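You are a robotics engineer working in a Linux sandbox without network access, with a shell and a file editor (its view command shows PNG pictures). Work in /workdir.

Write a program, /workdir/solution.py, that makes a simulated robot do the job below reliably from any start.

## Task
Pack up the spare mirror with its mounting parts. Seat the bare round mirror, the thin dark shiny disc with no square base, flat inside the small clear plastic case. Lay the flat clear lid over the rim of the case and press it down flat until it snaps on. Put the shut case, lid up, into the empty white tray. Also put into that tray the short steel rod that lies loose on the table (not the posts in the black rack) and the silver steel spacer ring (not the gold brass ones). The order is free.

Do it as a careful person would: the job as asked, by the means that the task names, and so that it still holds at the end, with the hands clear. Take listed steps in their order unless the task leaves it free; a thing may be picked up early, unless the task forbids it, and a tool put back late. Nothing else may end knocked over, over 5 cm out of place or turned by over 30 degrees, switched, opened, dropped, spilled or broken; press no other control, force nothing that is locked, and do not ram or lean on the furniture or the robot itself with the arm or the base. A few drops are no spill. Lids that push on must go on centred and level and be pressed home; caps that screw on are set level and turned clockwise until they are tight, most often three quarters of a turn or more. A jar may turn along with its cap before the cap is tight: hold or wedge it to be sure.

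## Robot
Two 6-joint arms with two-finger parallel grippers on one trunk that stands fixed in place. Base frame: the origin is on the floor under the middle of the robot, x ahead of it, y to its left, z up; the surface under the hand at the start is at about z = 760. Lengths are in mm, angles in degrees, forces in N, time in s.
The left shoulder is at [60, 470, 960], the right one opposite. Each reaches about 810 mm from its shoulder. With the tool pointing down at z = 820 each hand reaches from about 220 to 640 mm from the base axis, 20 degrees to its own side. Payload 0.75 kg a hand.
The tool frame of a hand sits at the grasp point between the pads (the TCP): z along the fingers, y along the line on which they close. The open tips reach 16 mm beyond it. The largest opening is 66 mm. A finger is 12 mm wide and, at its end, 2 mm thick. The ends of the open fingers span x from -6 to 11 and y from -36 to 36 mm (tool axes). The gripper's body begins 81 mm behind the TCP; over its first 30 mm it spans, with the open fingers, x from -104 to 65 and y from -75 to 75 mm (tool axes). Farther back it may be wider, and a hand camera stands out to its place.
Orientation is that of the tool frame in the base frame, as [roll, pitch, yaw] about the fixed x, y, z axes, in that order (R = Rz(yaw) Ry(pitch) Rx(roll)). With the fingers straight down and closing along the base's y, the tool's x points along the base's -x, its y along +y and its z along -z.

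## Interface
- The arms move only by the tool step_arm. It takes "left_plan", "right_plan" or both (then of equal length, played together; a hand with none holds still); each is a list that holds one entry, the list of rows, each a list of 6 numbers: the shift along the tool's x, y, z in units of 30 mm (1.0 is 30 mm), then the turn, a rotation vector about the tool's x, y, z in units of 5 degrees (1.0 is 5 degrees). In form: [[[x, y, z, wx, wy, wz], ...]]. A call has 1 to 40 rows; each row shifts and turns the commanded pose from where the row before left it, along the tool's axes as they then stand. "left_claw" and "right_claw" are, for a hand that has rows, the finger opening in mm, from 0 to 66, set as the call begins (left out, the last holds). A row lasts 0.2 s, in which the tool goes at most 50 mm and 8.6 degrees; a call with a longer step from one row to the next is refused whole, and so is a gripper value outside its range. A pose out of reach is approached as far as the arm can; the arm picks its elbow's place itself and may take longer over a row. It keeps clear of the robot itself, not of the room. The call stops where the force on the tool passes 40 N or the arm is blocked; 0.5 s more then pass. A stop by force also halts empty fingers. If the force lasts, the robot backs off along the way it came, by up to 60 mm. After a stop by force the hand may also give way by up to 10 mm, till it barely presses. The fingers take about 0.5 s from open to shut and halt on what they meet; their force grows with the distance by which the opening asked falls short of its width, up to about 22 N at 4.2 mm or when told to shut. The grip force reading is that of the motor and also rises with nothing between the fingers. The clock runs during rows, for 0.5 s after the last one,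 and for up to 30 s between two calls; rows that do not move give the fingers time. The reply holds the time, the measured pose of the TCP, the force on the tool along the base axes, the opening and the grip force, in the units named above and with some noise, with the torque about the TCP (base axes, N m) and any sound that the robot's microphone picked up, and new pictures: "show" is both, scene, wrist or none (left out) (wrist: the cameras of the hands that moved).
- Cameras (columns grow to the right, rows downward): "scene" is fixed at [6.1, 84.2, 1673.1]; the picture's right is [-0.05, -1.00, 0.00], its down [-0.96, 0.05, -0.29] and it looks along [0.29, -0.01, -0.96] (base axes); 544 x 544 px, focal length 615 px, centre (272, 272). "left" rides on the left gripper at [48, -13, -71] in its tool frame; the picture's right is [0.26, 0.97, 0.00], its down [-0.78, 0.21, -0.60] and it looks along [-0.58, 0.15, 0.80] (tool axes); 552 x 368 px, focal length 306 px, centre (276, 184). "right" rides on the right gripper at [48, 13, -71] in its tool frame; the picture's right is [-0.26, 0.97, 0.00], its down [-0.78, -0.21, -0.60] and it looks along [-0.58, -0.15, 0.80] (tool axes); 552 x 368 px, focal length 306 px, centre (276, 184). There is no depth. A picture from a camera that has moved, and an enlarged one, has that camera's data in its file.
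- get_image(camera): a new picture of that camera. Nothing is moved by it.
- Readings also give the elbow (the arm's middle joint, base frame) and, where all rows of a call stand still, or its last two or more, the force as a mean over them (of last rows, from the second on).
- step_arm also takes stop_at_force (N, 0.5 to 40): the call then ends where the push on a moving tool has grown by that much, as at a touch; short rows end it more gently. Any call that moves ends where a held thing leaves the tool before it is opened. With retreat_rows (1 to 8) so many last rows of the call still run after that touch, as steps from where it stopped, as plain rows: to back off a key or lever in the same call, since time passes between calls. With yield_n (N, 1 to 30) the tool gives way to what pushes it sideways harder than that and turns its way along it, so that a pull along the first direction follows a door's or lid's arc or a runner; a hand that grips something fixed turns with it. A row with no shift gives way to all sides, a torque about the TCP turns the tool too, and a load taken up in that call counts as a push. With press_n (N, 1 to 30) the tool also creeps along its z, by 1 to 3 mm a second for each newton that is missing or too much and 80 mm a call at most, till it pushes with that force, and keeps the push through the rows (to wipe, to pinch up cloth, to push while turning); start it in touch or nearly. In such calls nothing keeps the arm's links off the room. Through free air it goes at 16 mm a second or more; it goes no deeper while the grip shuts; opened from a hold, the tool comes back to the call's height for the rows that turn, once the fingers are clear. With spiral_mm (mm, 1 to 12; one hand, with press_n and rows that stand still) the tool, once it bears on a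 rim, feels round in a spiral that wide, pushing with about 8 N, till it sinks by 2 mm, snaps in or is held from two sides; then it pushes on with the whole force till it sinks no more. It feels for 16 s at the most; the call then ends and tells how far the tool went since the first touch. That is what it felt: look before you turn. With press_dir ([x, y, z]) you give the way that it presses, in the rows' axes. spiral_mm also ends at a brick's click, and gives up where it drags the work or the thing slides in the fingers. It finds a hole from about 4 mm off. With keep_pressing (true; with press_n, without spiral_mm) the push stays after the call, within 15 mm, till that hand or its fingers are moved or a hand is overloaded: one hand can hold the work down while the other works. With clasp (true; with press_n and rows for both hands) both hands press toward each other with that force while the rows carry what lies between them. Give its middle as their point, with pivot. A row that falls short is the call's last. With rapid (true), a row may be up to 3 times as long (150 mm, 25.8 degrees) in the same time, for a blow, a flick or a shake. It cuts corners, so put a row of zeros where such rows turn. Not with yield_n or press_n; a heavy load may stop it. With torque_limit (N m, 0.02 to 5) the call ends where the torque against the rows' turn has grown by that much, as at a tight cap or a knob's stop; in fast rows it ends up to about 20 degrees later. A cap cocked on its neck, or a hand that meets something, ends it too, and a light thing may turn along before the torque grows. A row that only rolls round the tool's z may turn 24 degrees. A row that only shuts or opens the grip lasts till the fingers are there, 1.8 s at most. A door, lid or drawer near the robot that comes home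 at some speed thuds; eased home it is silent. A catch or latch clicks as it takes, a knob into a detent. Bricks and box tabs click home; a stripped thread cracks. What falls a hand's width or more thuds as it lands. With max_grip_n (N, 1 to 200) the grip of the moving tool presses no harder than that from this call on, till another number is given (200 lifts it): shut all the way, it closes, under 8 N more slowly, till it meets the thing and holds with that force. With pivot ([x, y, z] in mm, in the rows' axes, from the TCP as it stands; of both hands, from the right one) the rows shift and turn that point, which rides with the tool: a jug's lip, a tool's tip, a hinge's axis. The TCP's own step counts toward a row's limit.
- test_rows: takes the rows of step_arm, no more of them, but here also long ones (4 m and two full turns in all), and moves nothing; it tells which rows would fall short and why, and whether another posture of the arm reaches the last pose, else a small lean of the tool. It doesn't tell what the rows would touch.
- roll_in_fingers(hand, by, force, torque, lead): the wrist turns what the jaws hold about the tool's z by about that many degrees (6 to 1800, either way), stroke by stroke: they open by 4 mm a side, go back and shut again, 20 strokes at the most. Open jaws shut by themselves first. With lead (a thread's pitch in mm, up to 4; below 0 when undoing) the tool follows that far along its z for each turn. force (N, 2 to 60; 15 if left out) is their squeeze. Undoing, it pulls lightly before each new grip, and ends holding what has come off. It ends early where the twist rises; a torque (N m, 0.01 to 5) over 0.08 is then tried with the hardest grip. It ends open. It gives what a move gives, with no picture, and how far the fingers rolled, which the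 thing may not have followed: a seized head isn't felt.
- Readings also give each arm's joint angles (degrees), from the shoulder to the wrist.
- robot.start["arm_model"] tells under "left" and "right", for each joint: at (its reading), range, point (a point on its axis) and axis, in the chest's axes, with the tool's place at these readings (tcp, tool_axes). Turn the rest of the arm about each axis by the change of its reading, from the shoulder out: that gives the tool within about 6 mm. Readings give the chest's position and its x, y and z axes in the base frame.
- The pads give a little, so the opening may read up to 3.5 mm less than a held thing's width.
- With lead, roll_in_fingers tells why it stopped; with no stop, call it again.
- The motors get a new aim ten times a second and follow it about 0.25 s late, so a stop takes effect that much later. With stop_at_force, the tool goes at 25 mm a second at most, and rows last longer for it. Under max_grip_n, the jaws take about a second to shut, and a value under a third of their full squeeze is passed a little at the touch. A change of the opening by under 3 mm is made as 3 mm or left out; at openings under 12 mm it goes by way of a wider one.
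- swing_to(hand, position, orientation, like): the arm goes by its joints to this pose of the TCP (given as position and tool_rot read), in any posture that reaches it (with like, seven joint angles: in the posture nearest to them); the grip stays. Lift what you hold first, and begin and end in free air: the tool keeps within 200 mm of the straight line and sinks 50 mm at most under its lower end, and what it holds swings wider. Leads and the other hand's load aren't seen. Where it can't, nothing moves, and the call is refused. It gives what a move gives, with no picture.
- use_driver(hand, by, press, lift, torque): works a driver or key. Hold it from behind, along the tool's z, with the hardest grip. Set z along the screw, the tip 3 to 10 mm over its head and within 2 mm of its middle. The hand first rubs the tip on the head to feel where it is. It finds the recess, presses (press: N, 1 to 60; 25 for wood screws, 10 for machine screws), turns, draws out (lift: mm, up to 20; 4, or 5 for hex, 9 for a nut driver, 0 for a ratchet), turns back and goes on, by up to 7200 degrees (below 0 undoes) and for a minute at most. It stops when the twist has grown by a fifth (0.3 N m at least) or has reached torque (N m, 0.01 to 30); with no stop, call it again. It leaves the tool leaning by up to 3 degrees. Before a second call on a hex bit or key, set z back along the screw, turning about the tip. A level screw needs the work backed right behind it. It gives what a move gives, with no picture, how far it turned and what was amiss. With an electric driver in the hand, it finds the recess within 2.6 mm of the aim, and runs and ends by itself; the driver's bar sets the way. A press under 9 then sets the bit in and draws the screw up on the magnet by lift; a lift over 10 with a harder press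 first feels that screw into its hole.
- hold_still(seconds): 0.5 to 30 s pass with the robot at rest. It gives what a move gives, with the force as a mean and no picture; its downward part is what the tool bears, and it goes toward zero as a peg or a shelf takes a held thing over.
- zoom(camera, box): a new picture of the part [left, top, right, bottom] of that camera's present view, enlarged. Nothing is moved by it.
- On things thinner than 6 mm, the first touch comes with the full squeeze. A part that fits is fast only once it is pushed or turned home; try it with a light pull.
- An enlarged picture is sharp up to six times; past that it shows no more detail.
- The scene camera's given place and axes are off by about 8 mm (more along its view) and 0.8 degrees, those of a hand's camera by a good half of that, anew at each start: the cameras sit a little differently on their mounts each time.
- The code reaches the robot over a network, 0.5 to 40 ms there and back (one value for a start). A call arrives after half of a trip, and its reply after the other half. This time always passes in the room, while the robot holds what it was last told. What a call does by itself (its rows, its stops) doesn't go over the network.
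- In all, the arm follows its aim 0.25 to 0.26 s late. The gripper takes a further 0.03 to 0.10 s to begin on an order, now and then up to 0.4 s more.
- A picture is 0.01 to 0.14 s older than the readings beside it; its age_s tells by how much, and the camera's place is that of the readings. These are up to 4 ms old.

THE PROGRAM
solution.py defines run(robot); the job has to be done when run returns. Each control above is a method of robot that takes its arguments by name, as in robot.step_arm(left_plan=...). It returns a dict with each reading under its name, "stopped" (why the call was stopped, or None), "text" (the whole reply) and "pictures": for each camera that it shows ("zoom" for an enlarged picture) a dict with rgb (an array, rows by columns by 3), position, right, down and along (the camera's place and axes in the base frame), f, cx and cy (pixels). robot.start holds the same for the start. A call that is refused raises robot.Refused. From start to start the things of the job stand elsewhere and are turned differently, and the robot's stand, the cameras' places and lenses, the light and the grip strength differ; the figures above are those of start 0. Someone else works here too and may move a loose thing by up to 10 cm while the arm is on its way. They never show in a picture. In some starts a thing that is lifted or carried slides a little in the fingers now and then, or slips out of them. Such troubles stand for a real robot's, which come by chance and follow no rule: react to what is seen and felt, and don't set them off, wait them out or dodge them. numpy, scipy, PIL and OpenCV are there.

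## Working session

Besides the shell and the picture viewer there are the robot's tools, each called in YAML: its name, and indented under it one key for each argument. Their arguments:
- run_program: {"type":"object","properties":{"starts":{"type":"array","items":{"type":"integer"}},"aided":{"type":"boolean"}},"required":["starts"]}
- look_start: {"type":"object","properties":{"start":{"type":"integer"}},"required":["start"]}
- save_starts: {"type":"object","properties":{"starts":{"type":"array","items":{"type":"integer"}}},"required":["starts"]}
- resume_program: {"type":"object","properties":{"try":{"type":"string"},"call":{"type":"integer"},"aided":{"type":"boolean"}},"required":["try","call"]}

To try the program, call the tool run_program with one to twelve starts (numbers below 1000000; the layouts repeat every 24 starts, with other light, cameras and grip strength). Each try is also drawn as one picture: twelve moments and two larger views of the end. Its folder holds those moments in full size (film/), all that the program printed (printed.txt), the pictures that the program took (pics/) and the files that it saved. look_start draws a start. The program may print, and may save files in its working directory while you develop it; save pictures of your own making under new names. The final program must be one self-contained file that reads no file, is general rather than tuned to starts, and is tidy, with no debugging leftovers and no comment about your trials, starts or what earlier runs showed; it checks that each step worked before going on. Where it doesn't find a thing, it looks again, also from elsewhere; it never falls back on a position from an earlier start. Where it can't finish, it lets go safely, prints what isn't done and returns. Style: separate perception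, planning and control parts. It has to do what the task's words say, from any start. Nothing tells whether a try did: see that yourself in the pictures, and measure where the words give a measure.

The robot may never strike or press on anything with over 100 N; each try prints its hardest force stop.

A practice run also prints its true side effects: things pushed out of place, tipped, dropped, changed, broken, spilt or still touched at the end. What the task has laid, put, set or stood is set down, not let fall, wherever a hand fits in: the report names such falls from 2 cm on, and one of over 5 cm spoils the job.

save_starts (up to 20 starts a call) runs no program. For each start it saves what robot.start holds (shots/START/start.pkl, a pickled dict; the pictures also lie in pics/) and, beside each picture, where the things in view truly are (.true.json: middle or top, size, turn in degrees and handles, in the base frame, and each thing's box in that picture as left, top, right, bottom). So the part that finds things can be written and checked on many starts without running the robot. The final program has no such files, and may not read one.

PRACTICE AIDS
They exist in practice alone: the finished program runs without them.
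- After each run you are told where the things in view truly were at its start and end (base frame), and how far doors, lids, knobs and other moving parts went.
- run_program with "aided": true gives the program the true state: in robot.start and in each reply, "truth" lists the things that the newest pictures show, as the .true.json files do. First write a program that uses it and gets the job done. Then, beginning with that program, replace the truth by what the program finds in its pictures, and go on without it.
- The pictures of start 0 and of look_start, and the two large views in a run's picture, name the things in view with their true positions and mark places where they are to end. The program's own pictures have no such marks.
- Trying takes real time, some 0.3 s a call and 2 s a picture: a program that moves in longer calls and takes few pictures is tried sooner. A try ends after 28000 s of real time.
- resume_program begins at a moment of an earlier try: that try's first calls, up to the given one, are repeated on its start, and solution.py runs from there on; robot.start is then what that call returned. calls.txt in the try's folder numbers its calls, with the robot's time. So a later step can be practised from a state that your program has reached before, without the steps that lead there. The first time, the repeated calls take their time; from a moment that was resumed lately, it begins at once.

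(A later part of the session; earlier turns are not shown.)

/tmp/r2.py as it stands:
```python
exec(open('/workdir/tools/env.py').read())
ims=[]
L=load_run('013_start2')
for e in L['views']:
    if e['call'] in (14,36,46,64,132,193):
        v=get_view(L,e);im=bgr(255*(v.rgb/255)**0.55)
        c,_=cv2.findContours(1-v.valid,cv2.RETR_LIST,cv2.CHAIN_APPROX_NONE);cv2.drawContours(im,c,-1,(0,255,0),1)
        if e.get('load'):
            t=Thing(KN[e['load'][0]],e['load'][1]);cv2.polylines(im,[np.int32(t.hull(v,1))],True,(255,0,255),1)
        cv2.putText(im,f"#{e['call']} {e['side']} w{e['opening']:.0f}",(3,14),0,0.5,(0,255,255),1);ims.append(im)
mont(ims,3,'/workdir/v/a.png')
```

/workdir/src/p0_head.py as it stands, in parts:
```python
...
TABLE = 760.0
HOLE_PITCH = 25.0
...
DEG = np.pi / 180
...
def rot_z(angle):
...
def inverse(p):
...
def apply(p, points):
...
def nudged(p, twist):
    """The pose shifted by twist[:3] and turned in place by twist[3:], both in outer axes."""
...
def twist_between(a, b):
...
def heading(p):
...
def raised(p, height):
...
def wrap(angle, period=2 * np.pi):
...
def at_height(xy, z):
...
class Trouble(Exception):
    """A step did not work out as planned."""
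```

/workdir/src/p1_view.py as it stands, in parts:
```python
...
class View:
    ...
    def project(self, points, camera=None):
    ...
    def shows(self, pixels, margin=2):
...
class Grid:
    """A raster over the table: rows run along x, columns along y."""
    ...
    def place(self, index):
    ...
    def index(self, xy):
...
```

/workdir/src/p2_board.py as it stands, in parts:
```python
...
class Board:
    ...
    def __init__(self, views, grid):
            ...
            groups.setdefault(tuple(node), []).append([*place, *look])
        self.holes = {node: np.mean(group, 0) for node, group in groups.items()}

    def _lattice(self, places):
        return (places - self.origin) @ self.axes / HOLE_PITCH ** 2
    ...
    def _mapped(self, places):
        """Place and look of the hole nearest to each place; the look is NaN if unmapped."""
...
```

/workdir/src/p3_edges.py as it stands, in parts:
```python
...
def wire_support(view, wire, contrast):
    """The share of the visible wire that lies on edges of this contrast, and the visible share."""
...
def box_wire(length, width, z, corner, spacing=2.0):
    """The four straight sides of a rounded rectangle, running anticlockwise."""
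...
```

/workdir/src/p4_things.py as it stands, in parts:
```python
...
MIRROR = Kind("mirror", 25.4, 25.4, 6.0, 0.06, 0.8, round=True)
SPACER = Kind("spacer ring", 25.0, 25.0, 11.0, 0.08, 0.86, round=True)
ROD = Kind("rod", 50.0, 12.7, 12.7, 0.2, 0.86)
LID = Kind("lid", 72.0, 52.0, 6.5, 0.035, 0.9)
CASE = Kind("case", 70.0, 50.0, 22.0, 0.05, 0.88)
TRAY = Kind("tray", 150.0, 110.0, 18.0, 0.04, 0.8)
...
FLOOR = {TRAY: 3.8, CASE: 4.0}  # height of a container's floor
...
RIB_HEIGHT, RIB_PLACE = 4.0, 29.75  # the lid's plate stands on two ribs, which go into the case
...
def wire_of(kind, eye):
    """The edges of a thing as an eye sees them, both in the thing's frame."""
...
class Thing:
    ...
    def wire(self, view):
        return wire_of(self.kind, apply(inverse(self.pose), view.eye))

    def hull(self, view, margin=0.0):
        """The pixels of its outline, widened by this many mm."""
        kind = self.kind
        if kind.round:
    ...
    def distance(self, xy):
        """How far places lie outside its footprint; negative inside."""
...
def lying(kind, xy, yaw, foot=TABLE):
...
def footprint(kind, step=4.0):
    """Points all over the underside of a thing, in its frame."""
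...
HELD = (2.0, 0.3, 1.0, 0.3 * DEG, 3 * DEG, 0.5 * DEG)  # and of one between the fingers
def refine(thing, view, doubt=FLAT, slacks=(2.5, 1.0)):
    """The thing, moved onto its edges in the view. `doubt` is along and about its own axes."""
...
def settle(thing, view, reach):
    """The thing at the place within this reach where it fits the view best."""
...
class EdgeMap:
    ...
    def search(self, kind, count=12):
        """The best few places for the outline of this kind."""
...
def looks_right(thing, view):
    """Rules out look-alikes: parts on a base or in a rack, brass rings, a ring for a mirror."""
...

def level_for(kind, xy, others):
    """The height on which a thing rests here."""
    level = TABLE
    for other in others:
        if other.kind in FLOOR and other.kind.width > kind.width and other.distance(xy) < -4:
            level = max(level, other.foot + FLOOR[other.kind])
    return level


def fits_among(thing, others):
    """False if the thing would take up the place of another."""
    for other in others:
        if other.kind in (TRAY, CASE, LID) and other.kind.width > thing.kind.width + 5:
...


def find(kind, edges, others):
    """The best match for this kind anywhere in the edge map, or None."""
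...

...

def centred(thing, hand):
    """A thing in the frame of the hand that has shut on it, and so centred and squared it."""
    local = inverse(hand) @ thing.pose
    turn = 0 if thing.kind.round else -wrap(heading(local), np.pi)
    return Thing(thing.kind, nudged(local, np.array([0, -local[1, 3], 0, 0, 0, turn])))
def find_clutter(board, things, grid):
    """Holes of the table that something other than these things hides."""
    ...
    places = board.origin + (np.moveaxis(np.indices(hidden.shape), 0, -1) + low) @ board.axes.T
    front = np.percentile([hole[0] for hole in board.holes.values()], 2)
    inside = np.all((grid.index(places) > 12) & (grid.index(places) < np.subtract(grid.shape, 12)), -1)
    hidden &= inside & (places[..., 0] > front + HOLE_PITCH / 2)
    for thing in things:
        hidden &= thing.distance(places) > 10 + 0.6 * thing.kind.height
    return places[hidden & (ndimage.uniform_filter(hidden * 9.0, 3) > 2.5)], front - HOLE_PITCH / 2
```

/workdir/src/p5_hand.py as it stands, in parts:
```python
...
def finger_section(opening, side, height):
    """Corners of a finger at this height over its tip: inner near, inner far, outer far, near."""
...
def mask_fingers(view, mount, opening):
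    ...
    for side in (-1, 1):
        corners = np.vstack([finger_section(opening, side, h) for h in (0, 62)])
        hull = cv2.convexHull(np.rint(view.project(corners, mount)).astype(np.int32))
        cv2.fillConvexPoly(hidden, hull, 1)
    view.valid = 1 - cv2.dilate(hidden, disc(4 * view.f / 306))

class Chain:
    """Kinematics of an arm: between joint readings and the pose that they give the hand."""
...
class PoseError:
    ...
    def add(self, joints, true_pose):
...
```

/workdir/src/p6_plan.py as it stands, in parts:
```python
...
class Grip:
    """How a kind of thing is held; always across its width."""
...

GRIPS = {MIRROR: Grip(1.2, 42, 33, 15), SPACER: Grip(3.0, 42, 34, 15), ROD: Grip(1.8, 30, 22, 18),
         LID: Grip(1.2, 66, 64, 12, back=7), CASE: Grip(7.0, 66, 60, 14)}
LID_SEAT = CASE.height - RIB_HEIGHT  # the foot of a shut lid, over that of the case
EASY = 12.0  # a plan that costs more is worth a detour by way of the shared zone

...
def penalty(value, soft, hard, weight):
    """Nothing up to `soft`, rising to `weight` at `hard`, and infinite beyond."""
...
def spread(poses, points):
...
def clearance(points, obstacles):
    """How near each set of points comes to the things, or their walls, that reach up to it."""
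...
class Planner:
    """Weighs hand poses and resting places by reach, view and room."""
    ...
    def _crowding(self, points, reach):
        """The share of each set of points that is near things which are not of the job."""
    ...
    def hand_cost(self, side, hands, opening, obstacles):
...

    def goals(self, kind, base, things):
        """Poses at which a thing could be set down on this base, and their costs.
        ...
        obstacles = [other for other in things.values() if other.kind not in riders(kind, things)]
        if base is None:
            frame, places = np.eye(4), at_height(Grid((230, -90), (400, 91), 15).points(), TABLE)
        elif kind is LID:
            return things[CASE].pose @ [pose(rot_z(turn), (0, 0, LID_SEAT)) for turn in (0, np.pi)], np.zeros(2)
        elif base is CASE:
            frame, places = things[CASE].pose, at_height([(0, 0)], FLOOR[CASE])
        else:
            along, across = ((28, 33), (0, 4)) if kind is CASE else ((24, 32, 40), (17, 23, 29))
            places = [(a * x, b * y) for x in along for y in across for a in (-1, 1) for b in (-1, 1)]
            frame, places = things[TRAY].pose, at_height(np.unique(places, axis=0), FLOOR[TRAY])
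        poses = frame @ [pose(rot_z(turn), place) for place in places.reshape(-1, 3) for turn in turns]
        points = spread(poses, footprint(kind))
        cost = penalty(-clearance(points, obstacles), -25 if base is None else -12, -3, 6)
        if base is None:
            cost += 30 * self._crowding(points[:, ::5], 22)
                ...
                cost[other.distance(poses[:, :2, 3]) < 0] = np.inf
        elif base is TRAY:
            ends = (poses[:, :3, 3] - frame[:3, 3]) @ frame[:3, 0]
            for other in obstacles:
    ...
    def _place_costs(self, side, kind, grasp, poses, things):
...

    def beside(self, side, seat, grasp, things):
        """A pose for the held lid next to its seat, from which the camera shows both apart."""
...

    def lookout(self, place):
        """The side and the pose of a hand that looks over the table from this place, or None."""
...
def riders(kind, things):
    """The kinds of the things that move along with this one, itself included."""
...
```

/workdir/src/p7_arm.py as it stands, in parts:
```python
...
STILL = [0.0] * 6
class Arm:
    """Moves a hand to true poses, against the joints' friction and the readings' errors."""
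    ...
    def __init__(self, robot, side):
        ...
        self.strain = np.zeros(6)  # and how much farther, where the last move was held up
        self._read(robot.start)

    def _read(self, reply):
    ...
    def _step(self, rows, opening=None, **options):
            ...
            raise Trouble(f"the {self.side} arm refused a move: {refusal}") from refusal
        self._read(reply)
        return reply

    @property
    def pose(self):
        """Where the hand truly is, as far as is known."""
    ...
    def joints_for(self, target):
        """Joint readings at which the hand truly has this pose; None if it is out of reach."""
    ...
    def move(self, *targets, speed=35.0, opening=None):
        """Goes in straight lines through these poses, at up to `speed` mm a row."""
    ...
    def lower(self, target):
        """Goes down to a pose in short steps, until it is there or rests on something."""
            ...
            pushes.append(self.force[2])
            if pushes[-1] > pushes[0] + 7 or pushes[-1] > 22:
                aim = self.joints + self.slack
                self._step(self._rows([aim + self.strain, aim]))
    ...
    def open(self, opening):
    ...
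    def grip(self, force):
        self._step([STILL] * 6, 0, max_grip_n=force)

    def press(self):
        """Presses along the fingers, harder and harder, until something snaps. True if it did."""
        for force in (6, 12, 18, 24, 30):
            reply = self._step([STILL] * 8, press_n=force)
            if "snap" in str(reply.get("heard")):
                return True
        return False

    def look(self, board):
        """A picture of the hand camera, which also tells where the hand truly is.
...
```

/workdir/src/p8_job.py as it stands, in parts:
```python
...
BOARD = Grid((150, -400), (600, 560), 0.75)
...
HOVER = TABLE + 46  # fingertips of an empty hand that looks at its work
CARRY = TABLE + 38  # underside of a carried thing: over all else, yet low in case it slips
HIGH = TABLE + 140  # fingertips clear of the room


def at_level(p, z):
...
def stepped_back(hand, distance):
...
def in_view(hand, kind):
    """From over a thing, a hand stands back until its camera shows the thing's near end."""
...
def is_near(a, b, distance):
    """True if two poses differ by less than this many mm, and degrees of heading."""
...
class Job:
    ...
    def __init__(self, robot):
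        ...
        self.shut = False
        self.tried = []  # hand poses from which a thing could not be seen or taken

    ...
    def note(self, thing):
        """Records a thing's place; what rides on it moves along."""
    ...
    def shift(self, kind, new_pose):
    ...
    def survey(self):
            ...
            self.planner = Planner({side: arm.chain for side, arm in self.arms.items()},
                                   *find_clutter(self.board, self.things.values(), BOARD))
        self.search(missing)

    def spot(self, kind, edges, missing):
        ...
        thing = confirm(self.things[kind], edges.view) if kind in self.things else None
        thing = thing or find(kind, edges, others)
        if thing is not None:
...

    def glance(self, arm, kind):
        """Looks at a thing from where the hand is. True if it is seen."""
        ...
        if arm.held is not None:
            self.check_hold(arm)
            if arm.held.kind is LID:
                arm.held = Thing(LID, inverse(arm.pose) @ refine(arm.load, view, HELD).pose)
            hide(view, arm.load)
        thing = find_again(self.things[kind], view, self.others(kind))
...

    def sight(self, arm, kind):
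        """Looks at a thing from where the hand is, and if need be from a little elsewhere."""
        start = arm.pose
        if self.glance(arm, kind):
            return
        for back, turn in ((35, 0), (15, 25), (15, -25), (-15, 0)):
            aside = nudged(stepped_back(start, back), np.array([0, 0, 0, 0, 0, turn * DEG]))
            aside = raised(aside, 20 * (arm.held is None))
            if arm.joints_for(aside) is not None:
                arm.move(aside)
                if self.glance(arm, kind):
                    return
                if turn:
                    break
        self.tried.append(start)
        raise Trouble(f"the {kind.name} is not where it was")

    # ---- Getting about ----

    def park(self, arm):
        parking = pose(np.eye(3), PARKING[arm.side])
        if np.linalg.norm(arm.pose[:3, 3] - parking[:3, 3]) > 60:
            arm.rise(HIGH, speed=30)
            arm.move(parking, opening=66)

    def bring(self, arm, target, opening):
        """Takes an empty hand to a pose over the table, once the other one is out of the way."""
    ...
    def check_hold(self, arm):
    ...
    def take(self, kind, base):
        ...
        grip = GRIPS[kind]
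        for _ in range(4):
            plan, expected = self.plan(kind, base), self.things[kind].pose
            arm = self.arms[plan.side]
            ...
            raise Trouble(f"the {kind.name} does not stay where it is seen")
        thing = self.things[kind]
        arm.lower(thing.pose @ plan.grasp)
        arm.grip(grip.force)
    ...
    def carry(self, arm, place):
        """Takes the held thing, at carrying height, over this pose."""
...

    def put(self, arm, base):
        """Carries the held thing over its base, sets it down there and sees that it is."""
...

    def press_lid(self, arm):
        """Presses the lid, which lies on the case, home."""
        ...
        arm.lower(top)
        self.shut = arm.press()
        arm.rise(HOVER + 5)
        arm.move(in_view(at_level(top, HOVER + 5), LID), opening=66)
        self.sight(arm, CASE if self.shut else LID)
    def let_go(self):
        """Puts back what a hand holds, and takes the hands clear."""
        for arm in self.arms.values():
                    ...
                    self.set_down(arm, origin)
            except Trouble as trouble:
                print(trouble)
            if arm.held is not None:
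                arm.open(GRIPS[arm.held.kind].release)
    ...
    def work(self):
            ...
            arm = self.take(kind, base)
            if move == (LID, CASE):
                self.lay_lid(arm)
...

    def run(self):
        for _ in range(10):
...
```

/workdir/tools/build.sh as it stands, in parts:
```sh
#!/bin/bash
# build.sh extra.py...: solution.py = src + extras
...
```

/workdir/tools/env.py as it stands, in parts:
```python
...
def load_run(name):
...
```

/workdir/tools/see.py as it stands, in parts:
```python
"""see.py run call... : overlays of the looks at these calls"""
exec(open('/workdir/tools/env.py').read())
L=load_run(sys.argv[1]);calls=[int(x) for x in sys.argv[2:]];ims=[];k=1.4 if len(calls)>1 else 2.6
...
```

View /workdir/v/a.png

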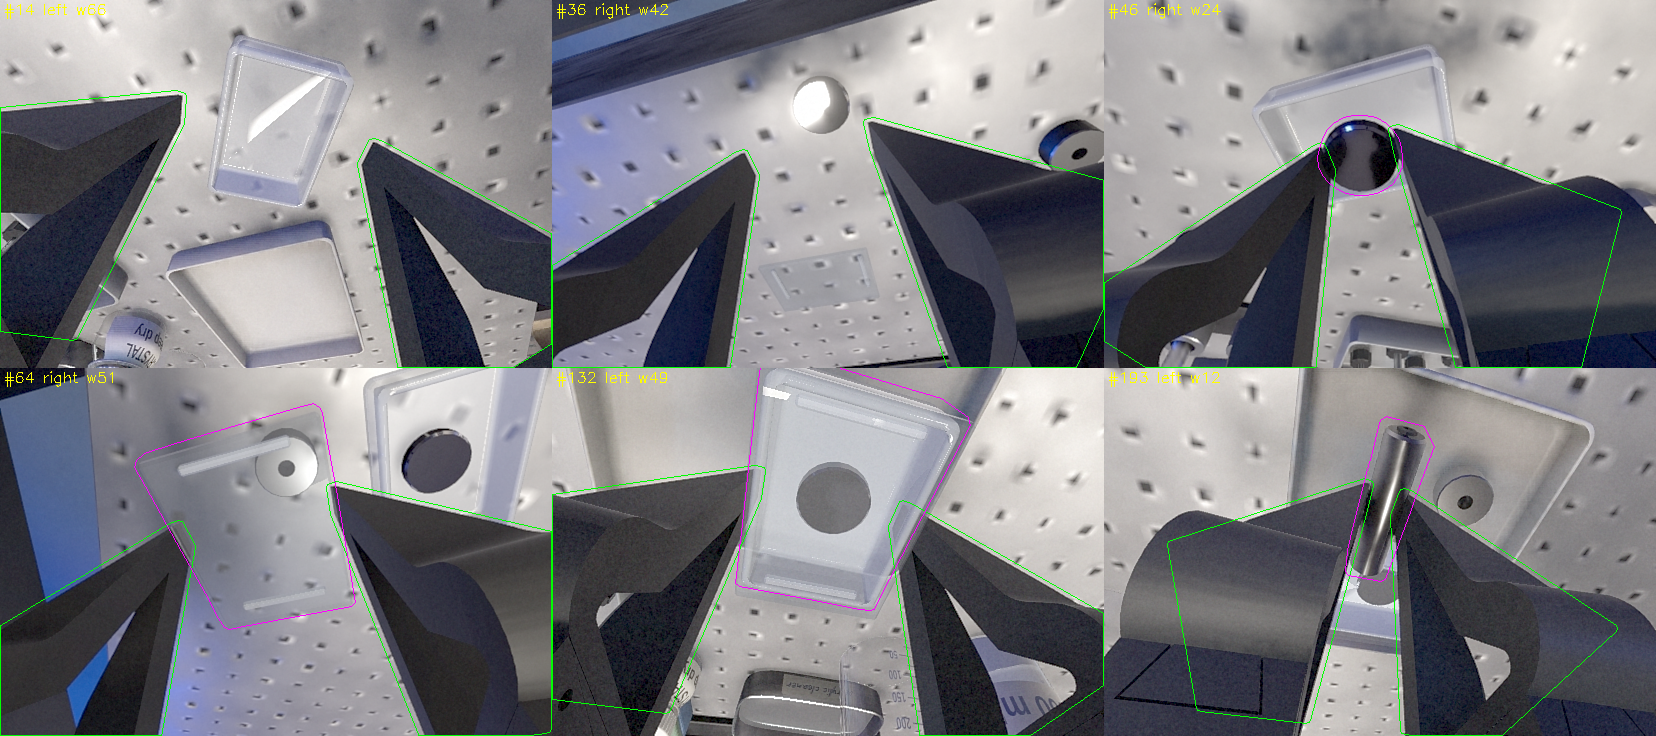

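```bash
cd /workdir; cp -r src /tmp/src_013; python3 - <<'EOF'
import re
def sub(f, a, b, n=1):
    s=open(f).read(); assert s.count(a)>=1, (f,a); 
    if n==1: assert s.count(a)==1,(f,a,s.count(a))
    open(f,'w').write(s.replace(a,b))
# --- board
s=open('src/p2_board.py').read()
s=''.join(l for l in s.splitlines(True) if '# DEV' not in l)
s+='''
    def open_share(self, places):
        """The share of these places at which the scene camera saw bare table."""
        places = places[places[:, 0] > self.front]
        return np.sum(~np.isnan(self._mapped(places)[:, 2])) / len(places) if len(places) else 0.0
'''
s=s.replace('''        self.holes = {node: np.mean(group, 0) for node, group in groups.items()}
''','''        self.holes = {node: np.mean(group, 0) for node, group in groups.items()}
        self.front = np.percentile(places[:, 0], 2) - HOLE_PITCH / 2  # the table's near edge
''')
open('src/p2_board.py','w').write(s)
s=open('src/p5_hand.py').read()
s=''.join(l for l in s.splitlines(True) if '# DEV' not in l)
s=s.replace('''        corners = np.vstack([finger_section(opening, side, h) for h in (0, 62)])
        hull = cv2.convexHull(np.rint(view.project(corners, mount)).astype(np.int32))
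        cv2.fillConvexPoly(hidden, hull, 1)
''','''        finger = np.vstack([finger_section(opening, side, height) for height in (0, 62)])
        knuckle = np.array(list(itertools.product(
            (-17, 20), side * (opening / 2 + np.array([8, 46])), (56, 78))))
        for corners in (finger, knuckle):
            hull = cv2.convexHull(np.rint(view.project(corners, mount)).astype(np.int32))
            cv2.fillConvexPoly(hidden, hull, 1)
''')
open('src/p5_hand.py','w').write(s)
EOF
python3 /tmp/r2.py
```

```text
(no output)
```

View /workdir/v/a.png

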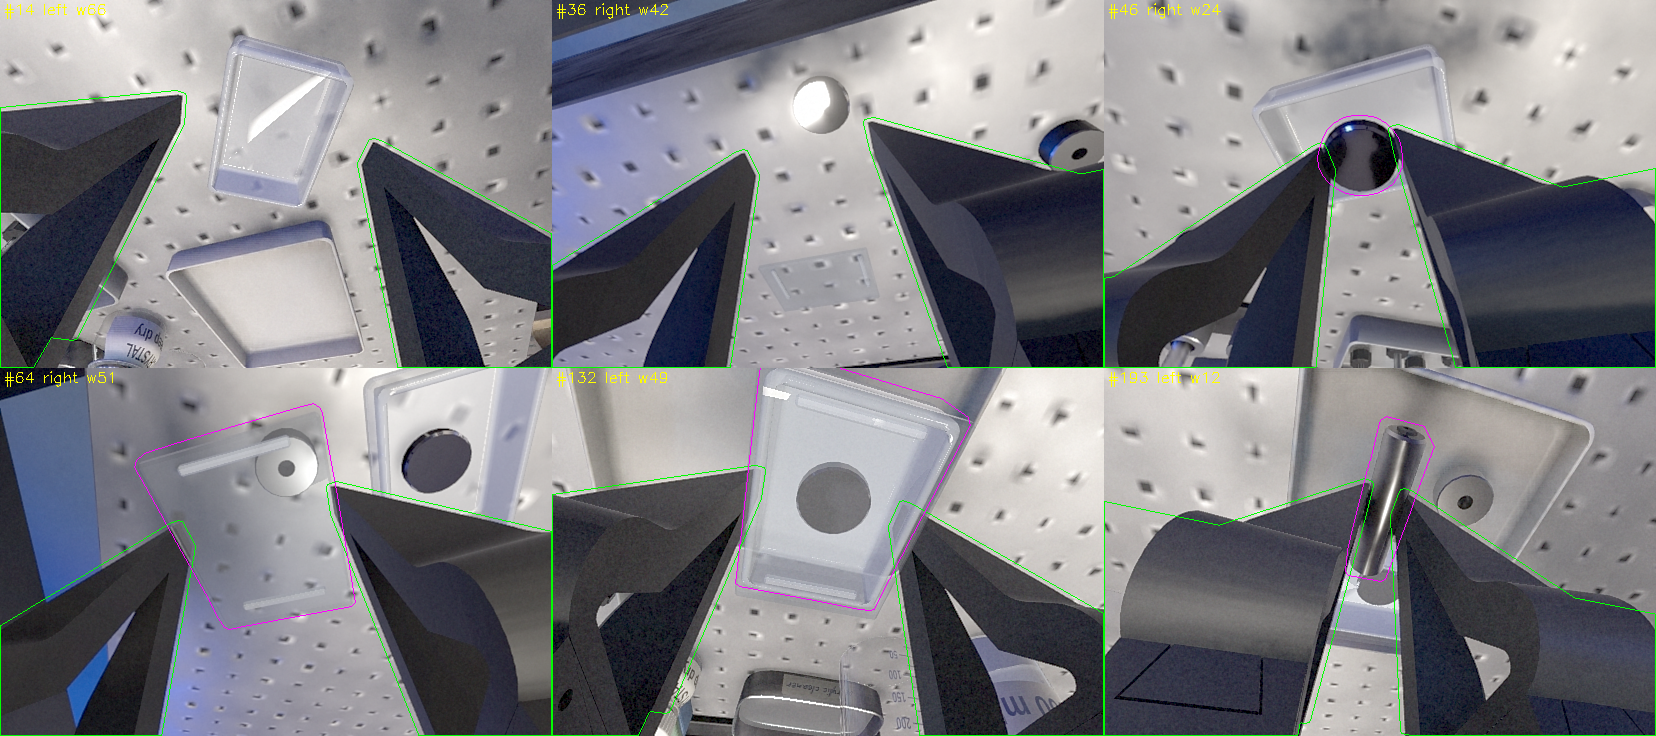

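```bash
cd /workdir; cat > tools/ed.py <<'EOF'
def sub(f, a, b):
    f='/workdir/src/'+f if '/' not in f else f
    s=open(f).read(); assert s.count(a)==1,(f,a,s.count(a))
    open(f,'w').write(s.replace(a,b))
def between(f, a, b, new):
    """replace from the start of a up to the start of b (b=None: the end)"""
    f='/workdir/src/'+f if '/' not in f else f
    s=open(f).read(); assert s.count(a)==1,(f,a,s.count(a)); i=s.index(a); j=len(s) if b is None else s.index(b,i+1)
    open(f,'w').write(s[:i]+new+s[j:])
EOF
python3 - <<'EOF'
exec(open('/workdir/tools/ed.py').read())
sub('p5_hand.py','(-17, 20), side * (opening / 2 + np.array([8, 46])), (56, 78)','(-18, 20), side * (opening / 2 + np.array([8, 46])), (55, 78)')
# ---------------- things
between('p4_things.py','def level_for(','def fits_among(','''def level_for(kind, xy, others):
    """The height on which a thing rests here."""
    level = TABLE
    for other in others:
        if other.distance(xy) < -4 and other.kind in (TRAY, CASE, LID):
            sinks = other.kind in FLOOR and other.kind.width > kind.width
            if sinks or (other.kind, kind) == (CASE, LID) or kind.width < other.kind.width / 2:
                level = max(level, other.foot + (FLOOR[other.kind] if sinks else other.kind.height))
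    return level


''')
between('p4_things.py','def find(kind','def centred(','''def in_the_open(thing, board):
    """True if bare table lies around a thing, as it does not among the bench's equipment."""
    places = Grid(thing.xy - 140, thing.xy + 140, 10).points().reshape(-1, 2)
    return board.open_share(places[np.abs(thing.distance(places) - 35) < 20]) > 0.4


def find(kind, edges, board, others):
    """The best match for this kind anywhere in the edge map, or None."""
    matches = []
    for guess in edges.search(kind):
        if not fits_among(guess, others) or not in_the_open(guess, board):
            continue
        thing = settle(lying(kind, guess.xy, guess.yaw, level_for(kind, guess.xy, others)), edges.view, 6)
        if thing.support > kind.sure and thing.shown > 0.5 and looks_right(thing, edges.view):
            matches.append((thing.support + 0.5 * guess.support, thing))
    return max(matches, key=lambda match: match[0])[1] if matches else None


def confirm(thing, view):
    """The thing as the view shows it, if it is still about where it was; else None."""
    same = settle(thing, view, 8)
    if same.shown < 0.12:
        return None
    if thing.kind in (ROD, SPACER) and thing.foot > TABLE + 2:  # steel fades into a plain floor
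        return same if wire_support(view, same.edges(view), 0.06)[0] > 0.45 else None
    return same if same.support > thing.kind.sure - 0.1 and looks_right(same, view) else None


def is_gone(thing, view):
    """True if the view shows enough of a thing's place to tell that it is not there."""
    same = settle(thing, view, 4)
    return same.shown > 0.3 and same.support < 0.6


def is_just_there(thing, view):
    """True if the view shows a thing within a millimetre of its place."""
    edges, shifts = thing.edges(view), itertools.product((-0.7, 0, 0.7), (-0.7, 0, 0.7), (0,))
    return max(wire_support(view, edges + shift, thing.kind.contrast)[0] for shift in shifts) > 0.75


def hide(view, thing):
    """Marks the part of a view that a thing takes up."""
    cv2.fillConvexPoly(view.valid, np.rint(thing.hull(view, 1.5)).astype(np.int32), 0)


''')
sub('p4_things.py','''        return wire_of(self.kind, apply(inverse(self.pose), view.eye))
''','''        return wire_of(self.kind, apply(inverse(self.pose), view.eye))

    def edges(self, view):
        return apply(self.pose, self.wire(view))
''')
sub('p4_things.py',"turn = 0 if thing.kind.round else -wrap(heading(local), np.pi)","turn = -wrap(heading(local), np.pi)")
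sub('p4_things.py','''    front = np.percentile([hole[0] for hole in board.holes.values()], 2)
''','')
sub('p4_things.py',"(places[..., 0] > front + HOLE_PITCH / 2)","(places[..., 0] > board.front + HOLE_PITCH)")
sub('p4_things.py',"> 2.5)], front - HOLE_PITCH / 2","> 2.5)]")
# ---------------- plan
sub('p6_plan.py','''GRIPS = {MIRROR: Grip(1.2, 42, 33, 15), SPACER: Grip(3.0, 42, 34, 15), ROD: Grip(1.8, 30, 22, 18),
         LID: Grip(1.2, 66, 64, 12, back=7), CASE: Grip(7.0, 66, 60, 14)}''','''GRIPS = {MIRROR: Grip(1.8, 42, 33, 15), SPACER: Grip(3.5, 42, 34, 15), ROD: Grip(3.0, 30, 22, 18),
         LID: Grip(2.4, 66, 64, 12, back=7), CASE: Grip(7.0, 66, 60, 14)}''')
sub('p6_plan.py','''        if base is None:
            cost += 30 * self._crowding(points[:, ::5], 22)
            cost += penalty(self.front - points[..., 0].min(1), -40, -12, 4)
            for chain in self.chains.values():
                cost += penalty(np.linalg.norm(poses[:, :2, 3] - chain.shoulder[:2], axis=1), 510, 578, 6)
            for other in obstacles:
                cost[other.distance(poses[:, :2, 3]) < 0] = np.inf
        elif base is TRAY:
''','''        if base is TRAY:
''')
sub('p6_plan.py','''        points = spread(poses, footprint(kind))
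        cost = penalty(-clearance(points, obstacles), -25 if base is None else -12, -3, 6)
''','''        if base is None:
            cost = self._table_cost(kind, poses, obstacles)
            for chain in self.chains.values():
                cost += penalty(np.linalg.norm(poses[:, :2, 3] - chain.shoulder[:2], axis=1), 510, 578, 6)
        else:
            cost = penalty(-clearance(spread(poses, footprint(kind)), obstacles), -12, -3, 6)
''')
sub('p6_plan.py','''    def goals(self, kind, base, things):''','''    def _table_cost(self, kind, poses, obstacles):
        """How badly these poses on the bare table suit a thing."""
        points = spread(poses, footprint(kind))
        cost = (penalty(-clearance(points, obstacles), -25, -3, 6) + 30 * self._crowding(points[:, ::5], 22)
                + penalty(self.front - points[..., 0].min(1), -40, -12, 4))
        for other in obstacles:
            cost[other.distance(poses[:, :2, 3]) < 0] = np.inf
        return cost

    def goals(self, kind, base, things):''')
between('p6_plan.py','    def beside(','    def lookout(','''    def refuge(self, side, load, grasp, things, astray):
        """A place on the table for a held thing, best out of the range of one that is `astray`."""
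        kind = load.kind
        places = at_height(Grid((235, -300), (420, 330), 20).points().reshape(-1, 2), TABLE)
        poses = np.array([pose(rot_z(load.yaw + turn), place) for place in places for turn in (0, -0.6, 0.6)])
        cost = (self._table_cost(kind, poses, [things[other] for other in things if other not in riders(kind, things)])
                + self._place_costs(side, kind, grasp, poses, things)
                + np.linalg.norm(poses[:, :2, 3] - load.xy, axis=1) / 100)
        if astray is not None:
            cost += np.maximum(STRAY + kind.length / 2 - astray.distance(poses[:, :2, 3]), 0) / 8
        if not np.isfinite(cost).any():
            raise Trouble(f"the {side} arm has no place to put the {kind.name}")
        return poses[cost.argmin()]

    def standpoints(self, side, kind, goal, grasp, base, things, view, mount):
        """Poses for a held thing near its goal, from which the camera shows the base past it.

        `view` tells which part of the camera's picture the fingers and the thing leave free.
        """
        offsets = itertools.product((20, 0, -15, -35, -60, -100, -140), (0, -35, 35, -68, 68, -100, 100), (0,))
        offsets = np.array(list(offsets)) @ rot_z(heading(goal @ grasp)).T
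        poses = np.array([pose(goal[:3, :3], (*goal[:2, 3], CARRY) + offset) for offset in offsets])
        rim = box_wire(base.kind.length, base.kind.width, base.kind.height, 5, 3.0)
        lengthwise, rim = np.abs(rim[:, 1, 0] - rim[:, 0, 0]) > 0.1, apply(base.pose, rim.mean(1))
        merit = []
        for camera in poses @ grasp @ mount:
            shown = view.shows(view.project(rim, camera), 12) & view.shows(view.project(rim - (0, 0, 8), camera))
            sharpness = shown * (120 / np.linalg.norm(rim - camera[:3, 3], axis=1)) ** 2
            merit.append(min(sharpness[lengthwise].sum(), sharpness[~lengthwise].sum()))
        below = spread(poses, footprint(kind)) * (1, 1, 0) + (0, 0, TABLE)
        cost = (40 / (np.array(merit) + 1) + np.linalg.norm(offsets, axis=1) / 80
                + self.hand_cost(side, poses @ grasp, kind.width, []) / 2
                + 30 * self._crowding(below[:, ::5], 22) + 8 * (below[..., 0].min(1) < self.front + 10))
        if kind is LID:  # what lies under it shows through and blurs its outline
            for other in things.values():
                cost += (other.kind is not LID) * 3 * (other.distance(below[..., :2]).min(1) < 8)
        ranked = []
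        while len(ranked) < 3 and np.isfinite(cost).any():
            ranked.append(poses[cost.argmin()])
            cost[np.linalg.norm(offsets - offsets[cost.argmin()], axis=1) < 30] = np.inf
        return ranked

''')
sub('p6_plan.py','''EASY = 12.0''','''CARRY = TABLE + 38  # underside of a carried thing: over all else, yet low in case it slips
STRAY = 100.0  # how far someone may have moved a thing
EASY = 12.0''')
sub('p8_job.py','''CARRY = TABLE + 38  # underside of a carried thing: over all else, yet low in case it slips
''','')
# ---------------- arm
sub('p7_arm.py','''        self._read(robot.start)
''','''        self.snapped = False  # whether a snap has been heard since the last grip
        self._read(robot.start)
''')
sub('p7_arm.py','''        self._read(reply)
        return reply
''','''        self._read(reply)
        self.snapped |= "snap" in str(reply.get("heard"))
        return reply
''')
sub('p7_arm.py','''            if pushes[-1] > pushes[0] + 7 or pushes[-1] > 22:
''','''            lag = self.pose[2, 3] - target[2, 3] - height
            if lag > 0.7 and (pushes[-1] > pushes[0] + 7 or pushes[-1] > 22):
''')
sub('p7_arm.py','''        self._step([STILL] * 6, 0, max_grip_n=force)
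''','''        self._step([STILL] * 6, 0, max_grip_n=force)
        self.snapped = False
''')
between('p7_arm.py','    def press(self)','    def look(','''    def press(self):
        """Presses along the fingers, harder and harder, until something snaps."""
        for force in (6, 12, 18, 24, 30):
            if not self.snapped:
                self._step([STILL] * 8, press_n=force)

''')
# ---------------- job
sub('p8_job.py','''        self.tried = []  # hand''','''        self.astray = None  # a thing that was no longer where it had been seen
        self.tried = []  # hand''')
sub('p8_job.py','''                                   *find_clutter(self.board, self.things.values(), BOARD))
        self.search(missing)
''','''                                   find_clutter(self.board, self.things.values(), BOARD), self.board.front)
        self.search(missing)
        self.astray = None
''')
sub('p8_job.py',"thing or find(kind, edges, others)","thing or find(kind, edges, self.board, others)")
between('p8_job.py','    def glance(','    def sight(','''    def look(self, arm):
        """A view from where the hand is. It also tells how a held thing lies in the fingers."""
        view = arm.look(self.board)
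        if arm.held is not None:
            self.check_hold(arm)
            arm.held = Thing(arm.held.kind, inverse(arm.pose) @ refine(arm.load, view, HELD).pose)
            hide(view, arm.load)
        return view

    def glance(self, arm, kind):
        """Looks at a thing from where the hand is. True if it is seen."""
        thing = confirm(self.things[kind], self.look(arm))
        if thing is not None:
            self.note(thing)
        return thing is not None

''')
between('p8_job.py','    def sight(','    # ---- Getting about','''    def sight(self, arm, kind):
        """Looks at a thing from where the empty hand is, and if need be from a little elsewhere."""
        start = arm.pose
        if self.glance(arm, kind):
            return
        asides = [nudged(stepped_back(start, back), np.array([0, 0, 20, 0, 0, turn * DEG]))
                  for back, turn in ((35, 0), (15, 25), (15, -25), (-15, 0))]
        for aside in [aside for aside in asides if arm.joints_for(aside) is not None][:2]:
            arm.move(aside)
            if self.glance(arm, kind):
                return
        self.tried.append(start)
        raise Trouble(f"the {kind.name} is not where it was")

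    def sight_base(self, arm, base, goal):
        """Looks past the held thing at the base on which it is to go."""
        view, kind = self.look(arm), arm.held.kind
        for standpoint in self.planner.standpoints(arm.side, kind, goal, inverse(arm.held.pose),
                                                   self.things[base], self.things, view, arm.mount):
            self.carry(arm, standpoint)
            if self.glance(arm, base):
                return
        self.astray = self.things[base]
        raise Trouble(f"the {base.name} is not where it was")

''')
between('p8_job.py','''        for _ in range(4):
            plan, expected''','''        thing = self.things[kind]
        arm.lower''','''        for attempt in range(4):
            plan, expected = self.plan(kind, base), self.things[kind].pose
            arm = self.arms[plan.side]
            hover = at_level(expected @ plan.grasp, max(HOVER, expected[2, 3] + kind.height + 18))
            self.bring(arm, in_view(hover, kind), grip.opening)
            self.sight(arm, kind)
            if not is_near(self.things[kind].pose, expected, 10):
                continue
            expected = self.things[kind].pose
            arm.move(raised(expected @ plan.grasp, kind.height - grip.tip + 5), speed=15)
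            if (self.glance(arm, kind) or attempt) and is_near(self.things[kind].pose, expected, 4):
                break
        else:
            raise Trouble(f"the {kind.name} does not stay where it is seen")
''')
between('p8_job.py','    def put(self','    def press_lid(','''    def line_up(self, arm, base):
        """Brings the held thing just over its place on the base. Returns that place."""
        kind, goal = arm.held.kind, self.goal(arm, base)
        for _ in range(4):
            self.sight_base(arm, base, goal)
            goal = self.goal(arm, base, goal)
            self.carry(arm, goal)
            arm.move(at_level(goal, self.things[base].foot + base.height + 6) @ inverse(arm.held.pose), speed=8)
            if kind is LID:  # over one another, the edges of lid and case can only be checked
                view = arm.look(self.board)
                if is_just_there(arm.load, view) and is_just_there(self.things[CASE], view):
                    return goal
            elif not is_gone(self.things[base], self.look(arm)):
                return goal
        raise Trouble(f"the {kind.name} cannot be lined up with the {base.name}")

    def set_on_table(self, arm, goal):
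        self.carry(arm, goal)
        self.look(arm)
        self.set_down(arm, goal)

    def set_down(self, arm, goal):
        """Lowers the held thing to rest, lets go and draws back to where it is in view."""
        kind, grasp = arm.held.kind, inverse(arm.held.pose)
        self.check_hold(arm)
        if arm.load.foot > goal[2, 3] + 13:
            arm.move(raised(goal, 9) @ grasp, speed=8)
        arm.lower(raised(goal, 0.4) @ grasp)
        placed = arm.load
        self.shift(kind, lying(kind, placed.xy, placed.yaw, goal[2, 3]).pose)
        arm.open(GRIPS[kind].release)
        top = at_level(arm.pose, max(HOVER, goal[2, 3] + kind.height + 22))
        arm.move(raised(top, -12), in_view(top, kind), speed=12)

''')
sub('p8_job.py','''        self.shut = arm.press()
''','''        arm.press()
        self.shut = arm.snapped
''')
between('p8_job.py','''                    self.check_hold(arm)
                    origin''','''            except Trouble as trouble:
                print(trouble)
            if arm.held''','''                    self.check_hold(arm)
                    self.set_on_table(arm, self.planner.refuge(arm.side, arm.load, inverse(arm.held.pose),
                                                               self.things, self.astray))
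''')
sub('p8_job.py','"""Puts back what a hand holds, and takes the hands clear."""','"""Sets down what a hand still holds."""')
between('p8_job.py','''            if move == (LID, CASE):''','''    def run(self)''','''            if base is None:
                self.set_on_table(arm, self.goal(arm, None))
            else:
                self.set_down(arm, self.line_up(arm, base))
            if move == (LID, CASE):
                self.press_lid(arm)
            else:
                self.sight(arm, kind)

''')
sub('p6_plan.py',"LID_SEAT = CASE.height - RIB_HEIGHT  # the foot of a shut lid, over that of the case","LID_SEAT = CASE.height - RIB_HEIGHT  # the foot of a shut lid, over that of the case\nLID_PROUD = 1.5  # it lies so much higher until it is pressed")
sub('p6_plan.py',"return things[CASE].pose @ [pose(rot_z(turn), (0, 0, LID_SEAT)) for turn in (0, np.pi)], np.zeros(2)","seats = [pose(rot_z(turn), (0, 0, LID_SEAT + LID_PROUD)) for turn in (0, np.pi)]\n            return things[CASE].pose @ seats, np.zeros(2)")
EOF
cat > exp/dev.py <<'EOF'


# ---- DEV recorder ----
import pickle, time, traceback
_LOG, _VIEWS, _TRACE = [], [], []
_run = run
np.set_printoptions(precision=1, suppress=True, linewidth=200)
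def _say(*a): _TRACE.append(f'#{len(_LOG)} ' + ' '.join(str(x) for x in a))
_print = print
def print(*a, **k): _say('!!', *a); _print(f'#{len(_LOG)}', *a, **k)
def _ps(p): return f'({p[0,3]:.1f},{p[1,3]:.1f},{p[2,3]:.1f} y{heading(p)/DEG:.1f} t{np.arccos(min(1,p[2,2]))/DEG:.1f})'
class _Rec:
    def __init__(s, r): s._r = r; s.start = r.start; s.Refused = r.Refused
    def __getattr__(s, n):
        def f(**k):
            r = getattr(s._r, n)(**k)
            d = {a: b for a, b in r.items() if a != 'pictures'}
            d['pictures'] = {c: {a: b for a, b in p.items() if a != 'rgb'} for c, p in r.get('pictures', {}).items()}
            _LOG.append((n, k, d))
            if n == 'step_arm':
                h = 'left' if 'left_plan' in k else 'right'
                extra = {a: b for a, b in r.items() if a not in ('t', 'text', 'pictures', 'truth', 'stops so far') and not a.startswith(('left', 'right', 'chest')) and b}
                if extra or 'press_n' in k: _say('  ', extra, k.get('press_n', ''), 'F', r[h + '_force'], 'p', r[h + '_position'])
            return r
        return f
def _wrap(cls, name, after):
    old = getattr(cls, name)
    def new(self, *a, **k):
        before = dict(getattr(self, 'things', {}))
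        out = old(self, *a, **k); after(self, out, before, *a); return out
    setattr(cls, name, new)
def _after_glance(j, ok, before, arm, kind):
    t, o = j.things[kind], before[kind]
    _say(f'  {arm.side[0]} sees {kind.name}:', f'{_ps(t.pose)} moved {np.linalg.norm(t.xy-o.xy):.1f} s{t.support:.2f} v{t.shown:.2f}' if ok else 'NO', 'hand', _ps(arm.pose), '' if arm.located else 'UNLOCATED')
    _VIEWS[-1].update(kind=kind.name, ok=ok, thing=t.pose, before=o.pose)
def _after_look(arm, v, before, board):
    arm.located = bool(arm.error.fixes) and arm.error.fixes[-1][0] is arm.joints
    if v is None: _say('look failed', arm.mount is None)
    _VIEWS.append(dict(call=len(_LOG), side=arm.side, pose=v and v.pose, mount=arm.mount, opening=arm.opening, located=arm.located, held0=arm.held and arm.held.pose,
                       load=arm.held and (arm.held.kind.name, arm.load.pose)))
def _after_jlook(j, v, before, arm):
    if arm.held is not None:
        _VIEWS[-1].update(load=(arm.held.kind.name, arm.load.pose))
        _say('  held', arm.held.kind.name, _ps(arm.held.pose), f'w{arm.opening:.1f}', '' if arm.located else 'UNLOCATED')
def _after_spot(j, ok, b, kind, edges, *a):
    _say(f'  spot {kind.name}:', f'{_ps(j.things[kind].pose)} s{j.things[kind].support:.2f}' if ok else 'NO')
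    _SPOTS.append(dict(call=len(_LOG), kind=kind.name, ok=ok, thing=ok and j.things[kind].pose, pose=edges.view.pose))
_SPOTS = []
_wrap(Job, 'glance', _after_glance)
_wrap(Job, 'look', _after_jlook)
_wrap(Arm, 'look', _after_look)
_wrap(Job, 'spot', _after_spot)
_wrap(Job, 'plan', lambda j, p, b, kind, base: _say(f'PLAN {kind.name} -> {base and base.name} {p.side} cost {p.cost:.1f}'))
_wrap(Arm, 'grip', lambda a, o, b, f: _say(f'  grip w{a.opening:.1f}'))
_lower, _move = Arm.lower, Arm.move
def _new_lower(a, T):
    steps = []
    a.move = lambda *t, **k: (_move(a, *t, **k), steps.append(f'{t[-1][2,3]-T[2,3]:.0f}>{a.pose[2,3]-T[2,3]:.1f}/{a.force[2]:.0f}N'))
    try: _lower(a, T)
    finally: del a.move
    _say('  lowered', *steps, 'off', twist_between(T, a.pose) / np.r_[1, 1, 1, DEG, DEG, DEG])
Arm.lower = _new_lower
def _spy(name):
    old = globals()[name]
    def new(thing, view):
        out = old(thing, view); _say(f'  {name} {thing.kind.name}', out)
        if 'kind' not in _VIEWS[-1] or thing.kind is CASE: _VIEWS[-1].update(kind=thing.kind.name, ok=out == (name != 'is_gone'), thing=thing.pose, before=thing.pose)
        return out
    globals()[name] = new
_spy('is_gone'); _spy('is_just_there')
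def run(robot):
    try: _run(_Rec(robot))
    except Exception: print(traceback.format_exc())
    _print('calls', len(_LOG), 'pics', sum(len(l[2]['pictures']) for l in _LOG), 'cpu', round(time.process_time()))
    st = {a: b for a, b in robot.start.items() if a != 'pictures'}
    pickle.dump(dict(start=st, log=_LOG, views=_VIEWS, spots=_SPOTS), open('log.pkl', 'wb'))
    open('trace.txt', 'w').write('\n'.join(_TRACE) + '\n')
EOF
tools/build.sh exp/dev.py
cat > /tmp/s1.py <<'EOF'
exec(open('/workdir/tools/env.py').read())
# standpoint planner on recorded views
for n in (0,2,3):
    L=load_run(f'013_start{n}')
    class R: start=L['start']
    chains={s:Chain(L['start'],s) for s in('left','right')}
    P=Planner(chains,np.zeros((0,2)),190)
    seen=set()
    for e in L['views']:
        if e.get('load') and e['kind'] in('tray','case') and (e['load'][0],e['kind']) not in seen:
            seen.add((e['load'][0],e['kind']))
            v=get_view(L,e);load=Thing(KN[e['load'][0]],e['load'][1]);hide(v,load);base=Thing(KN[e['kind']],e['before'])
            hand=v.pose@inverse(e['mount']);grasp=inverse(load.pose)@hand
            goal=load.pose if load.kind is not LID else min([base.pose@pose(rot_z(t),(0,0,19)) for t in(0,np.pi)],key=lambda p:abs(wrap(heading(p)-load.yaw)))
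            t0=time.time();S=P.standpoints(e['side'],load.kind,goal,grasp,base,{base.kind:base},v,e['mount'])
            out=[]
            for s in S:
                cam=s@grasp@e['mount'];v.pose=cam;sh=v.shows(v.project(base.edges(v).mean(1))).mean()
                out.append(f"{(rot_z(heading(goal@grasp)).T@(s[:3,3]-goal[:3,3]))[:2].round()} {sh:.2f}")
            print(n,e['side'],load.kind.name,base.kind.name,out,round(time.time()-t0,2))
EOF
python3 /tmp/s1.py
```

```text
1842 solution.py
0 right mirror case ['[0. 0.] 0.60', '[20. 35.] 0.82', '[  0. -35.] 0.65'] 0.02
0 right lid case ['[-15. -68.] 0.54', '[ -0. -35.] 0.32', '[ 20. -68.] 0.48'] 0.03
0 left case tray ['[-15.  -0.] 0.44', '[-15.  35.] 0.30', '[-60.  35.] 0.39'] 0.02
0 left spacer ring tray ['[-60. -35.] 0.70', '[-60.  -0.] 0.64', '[-60.  35.] 0.49'] 0.01
0 left rod tray ['[-100.    0.] 0.47', '[-60. -68.] 0.40', '[20. 68.] 0.26'] 0.01
2 right mirror case ['[  0. -35.] 0.61', '[0. 0.] 0.61', '[  0. -68.] 0.82'] 0.01
2 right lid case ['[-15. -68.] 0.52', '[ -0. -35.] 0.36', '[  20. -100.] 0.34'] 0.02
2 left case tray ['[-15. -35.] 0.44', '[-15.  -0.] 0.21', '[-140.  -68.] 0.62'] 0.01
2 left spacer ring tray ['[ -0. -35.] 0.73', '[0. 0.] 0.54', '[ -0. -68.] 0.72'] 0.01
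2 left rod tray ['[0. 0.] 0.55', '[-15.  35.] 0.56', '[ -0. -35.] 0.56'] 0.01
3 right mirror case ['[0. 0.] 0.64', '[ -0. -35.] 0.70', '[ 0. 35.] 0.59'] 0.01
3 right lid case ['[ -0. -35.] 0.38', '[ 20. -68.] 0.56', '[20. 35.] 0.55'] 0.01
3 left case tray ['[-35. -35.] 0.21', '[-100.   35.] 0.17', '[-60. 100.] 0.12'] 0.01
3 left spacer ring tray ['[-60. -68.] 0.54', '[-100.   -0.] 0.65', '[-15.  -0.] 0.34'] 0.01
3 left rod tray ['[-100.  -35.] 0.61', '[-100.   35.] 0.43', '[-100.   -0.] 0.44'] 0.01
```

```bash
cd /workdir; python3 - <<'EOF'
exec(open('/workdir/tools/ed.py').read())
sub('p6_plan.py',"cost += (other.kind is not LID) * 3 * (other.distance(below[..., :2]).min(1) < 8)","cost += {LID: 0, CASE: 10}.get(other.kind, 3) * (other.distance(below[..., :2]).min(1) < 8)")
EOF
cat > /tmp/s2.py <<'EOF'
exec(open('/workdir/tools/env.py').read())
L=load_run('013_start3')
e=[e for e in L['views'] if e.get('load') and e['kind']=='tray'][0]
v=get_view(L,e);load=Thing(KN[e['load'][0]],e['load'][1]);hide(v,load);base=Thing(KN[e['kind']],e['before'])
hand=v.pose@inverse(e['mount']);grasp=inverse(load.pose)@hand;goal=load.pose
print(inverse(hand)@base.pose, hand)
rim = box_wire(base.kind.length, base.kind.width, base.kind.height, 5, 3.0)
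lengthwise, rim = np.abs(rim[:, 1, 0] - rim[:, 0, 0]) > 0.1, apply(base.pose, rim.mean(1))
ys=range(-140,141,20)
print('    ',*[f'{y:4d}' for y in ys])
for x in range(60,-181,-20):
    row=[]
    for y in ys:
        camera=pose(goal[:3,:3],(*goal[:2,3],CARRY)+rot_z(heading(hand))@(x,y,0))@grasp@e['mount']
        shown = v.shows(v.project(rim, camera), 12) & v.shows(v.project(rim - (0, 0, 8), camera))
        sh = shown * (120 / np.linalg.norm(rim - camera[:3, 3], axis=1)) ** 2
        row.append(min(sh[lengthwise].sum(), sh[~lengthwise].sum()))
    print(f'{x:4d}',*[f'{r:4.0f}' for r in row])
EOF
python3 /tmp/s2.py
```

```text
[[ -0.01  -1.     0.01  -4.45]
 [  1.    -0.01  -0.03 -24.32]
 [  0.03   0.01   1.   -45.27]
 [  0.     0.     0.     1.  ]] [[  0.89   0.46   0.   341.29]
 [ -0.46   0.89   0.03 325.58]
 [  0.01  -0.03   1.   804.73]
 [  0.     0.     0.     1.  ]]
     -140 -120 -100  -80  -60  -40  -20    0   20   40   60   80  100  120  140
  60    1    0    0    0    0    0    7    3    0    0    0    0    0    0    0
  40    1    0    0    0    0    9   10    2    0    0    0    0    7    3    0
  20    0    0    0    0    0    0    0    0    0    0    0    0    0    0    0
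   0    0    0    0    0    0    0    0    0    0    0    0    0    0    0    0
 -20    0    0    0    0    3   10    8    0    0    0    0    0    0    0    0
 -40    0    0    0    0    3   12    6    0    0    0    0    0    0    0    0
 -60    0    0    0    0    3    5   11    0    0    0    0    0    4    2    0
 -80    3    3    3    3    3    2    6    3    3    3    3    2    5    0    0
-100    5    5    5    5    5    5    8    5    5    5    5    3    1    0    0
-120    4    5    7    7    8    9   10    7    7    7    5    4    2    0    0
-140    2    2    4    6    7    9    9    8    9    7    5    5    2    0    0
-160    4    3    3    3    3    6    5    5    5    5    5    5    2    1    0
-180    6    6    7    7    9   12    7    5    6    7    6    3    1    0    0
```

```bash
cd /workdir; python3 - <<'EOF'
exec(open('/workdir/tools/ed.py').read())
sub('p6_plan.py','''        offsets = itertools.product((20, 0, -15, -35, -60, -100, -140), (0, -35, 35, -68, 68, -100, 100), (0,))
        offsets = np.array(list(offsets)) @ rot_z(heading(goal @ grasp)).T
''','''        offsets = at_height(Grid((-144, -108), (49, 109), 12).points().reshape(-1, 2), 0)
        offsets = offsets @ rot_z(heading(goal @ grasp)).T
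''')
sub('p8_job.py','''        if thing is not None:
            self.note(thing)
        return thing is not None

    def sight(''','''        if thing is not None and (thing.shown > 0.4 or kind is not TRAY):  # a corner places it poorly
            self.note(thing)
        return thing is not None

    def sight(''')
sub('/workdir/exp/dev.py',"f'{_ps(t.pose)} moved","f'{_ps(t.pose)} {'kept' if t is o else 'moved'}".replace("'kept' if t is o else 'moved'",'"kept" if t is o else "moved"'))
EOF
python3 /tmp/s1.py; tools/build.sh exp/dev.py
```

```text
0 right mirror case ['[12. 12.] 0.69', '[24. 48.] 0.96', '[ -0. -24.] 0.58'] 0.06
0 right lid case ['[-12. -60.] 0.53', '[ 36. -60.] 0.44', '[ 24. -96.] 0.28'] 0.08
0 left case tray ['[-24.  -0.] 0.36', '[-48.  48.] 0.45', '[48. 24.] 0.23'] 0.07
0 left spacer ring tray ['[-60. -24.] 0.75', '[-60.  12.] 0.59', '[-72.  48.] 0.67'] 0.06
0 left rod tray ['[-72. -36.] 0.62', '[36. 12.] 0.27', '[-84.  12.] 0.59'] 0.06
2 right mirror case ['[ -0. -60.] 0.83', '[ -0. -12.] 0.62', '[-24. -36.] 0.53'] 0.05
2 right lid case ['[-12. -60.] 0.50', '[ 36. -60.] 0.48', '[ 36. -96.] 0.26'] 0.07
2 left case tray ['[-36. -12.] 0.40', '[-12. -48.] 0.45', '[ 48. -12.] 0.23'] 0.07
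2 left spacer ring tray ['[ -0. -12.] 0.61', '[ -0. -48.] 0.74', '[-24.  48.] 0.63'] 0.05
2 left rod tray ['[ -0. -12.] 0.61', '[-12.  24.] 0.64', '[-24. -36.] 0.58'] 0.06
3 right mirror case ['[0. 0.] 0.64', '[  0. -48.] 0.79', '[12. 36.] 0.76'] 0.06
3 right lid case ['[ 36. -60.] 0.51', '[ 36. -96.] 0.27', '[12. 60.] 0.51'] 0.09
3 left case tray ['[-24. -36.] 0.28', '[ 48. -12.] 0.17', '[-48. -12.] 0.35'] 0.07
3 left spacer ring tray ['[-72. -60.] 0.69', '[ 36. -12.] 0.22', '[-96.  12.] 0.59'] 0.06
3 left rod tray ['[-72.  -0.] 0.55', '[36. 24.] 0.25', '[-84.  36.] 0.44'] 0.05
1842 solution.py
```

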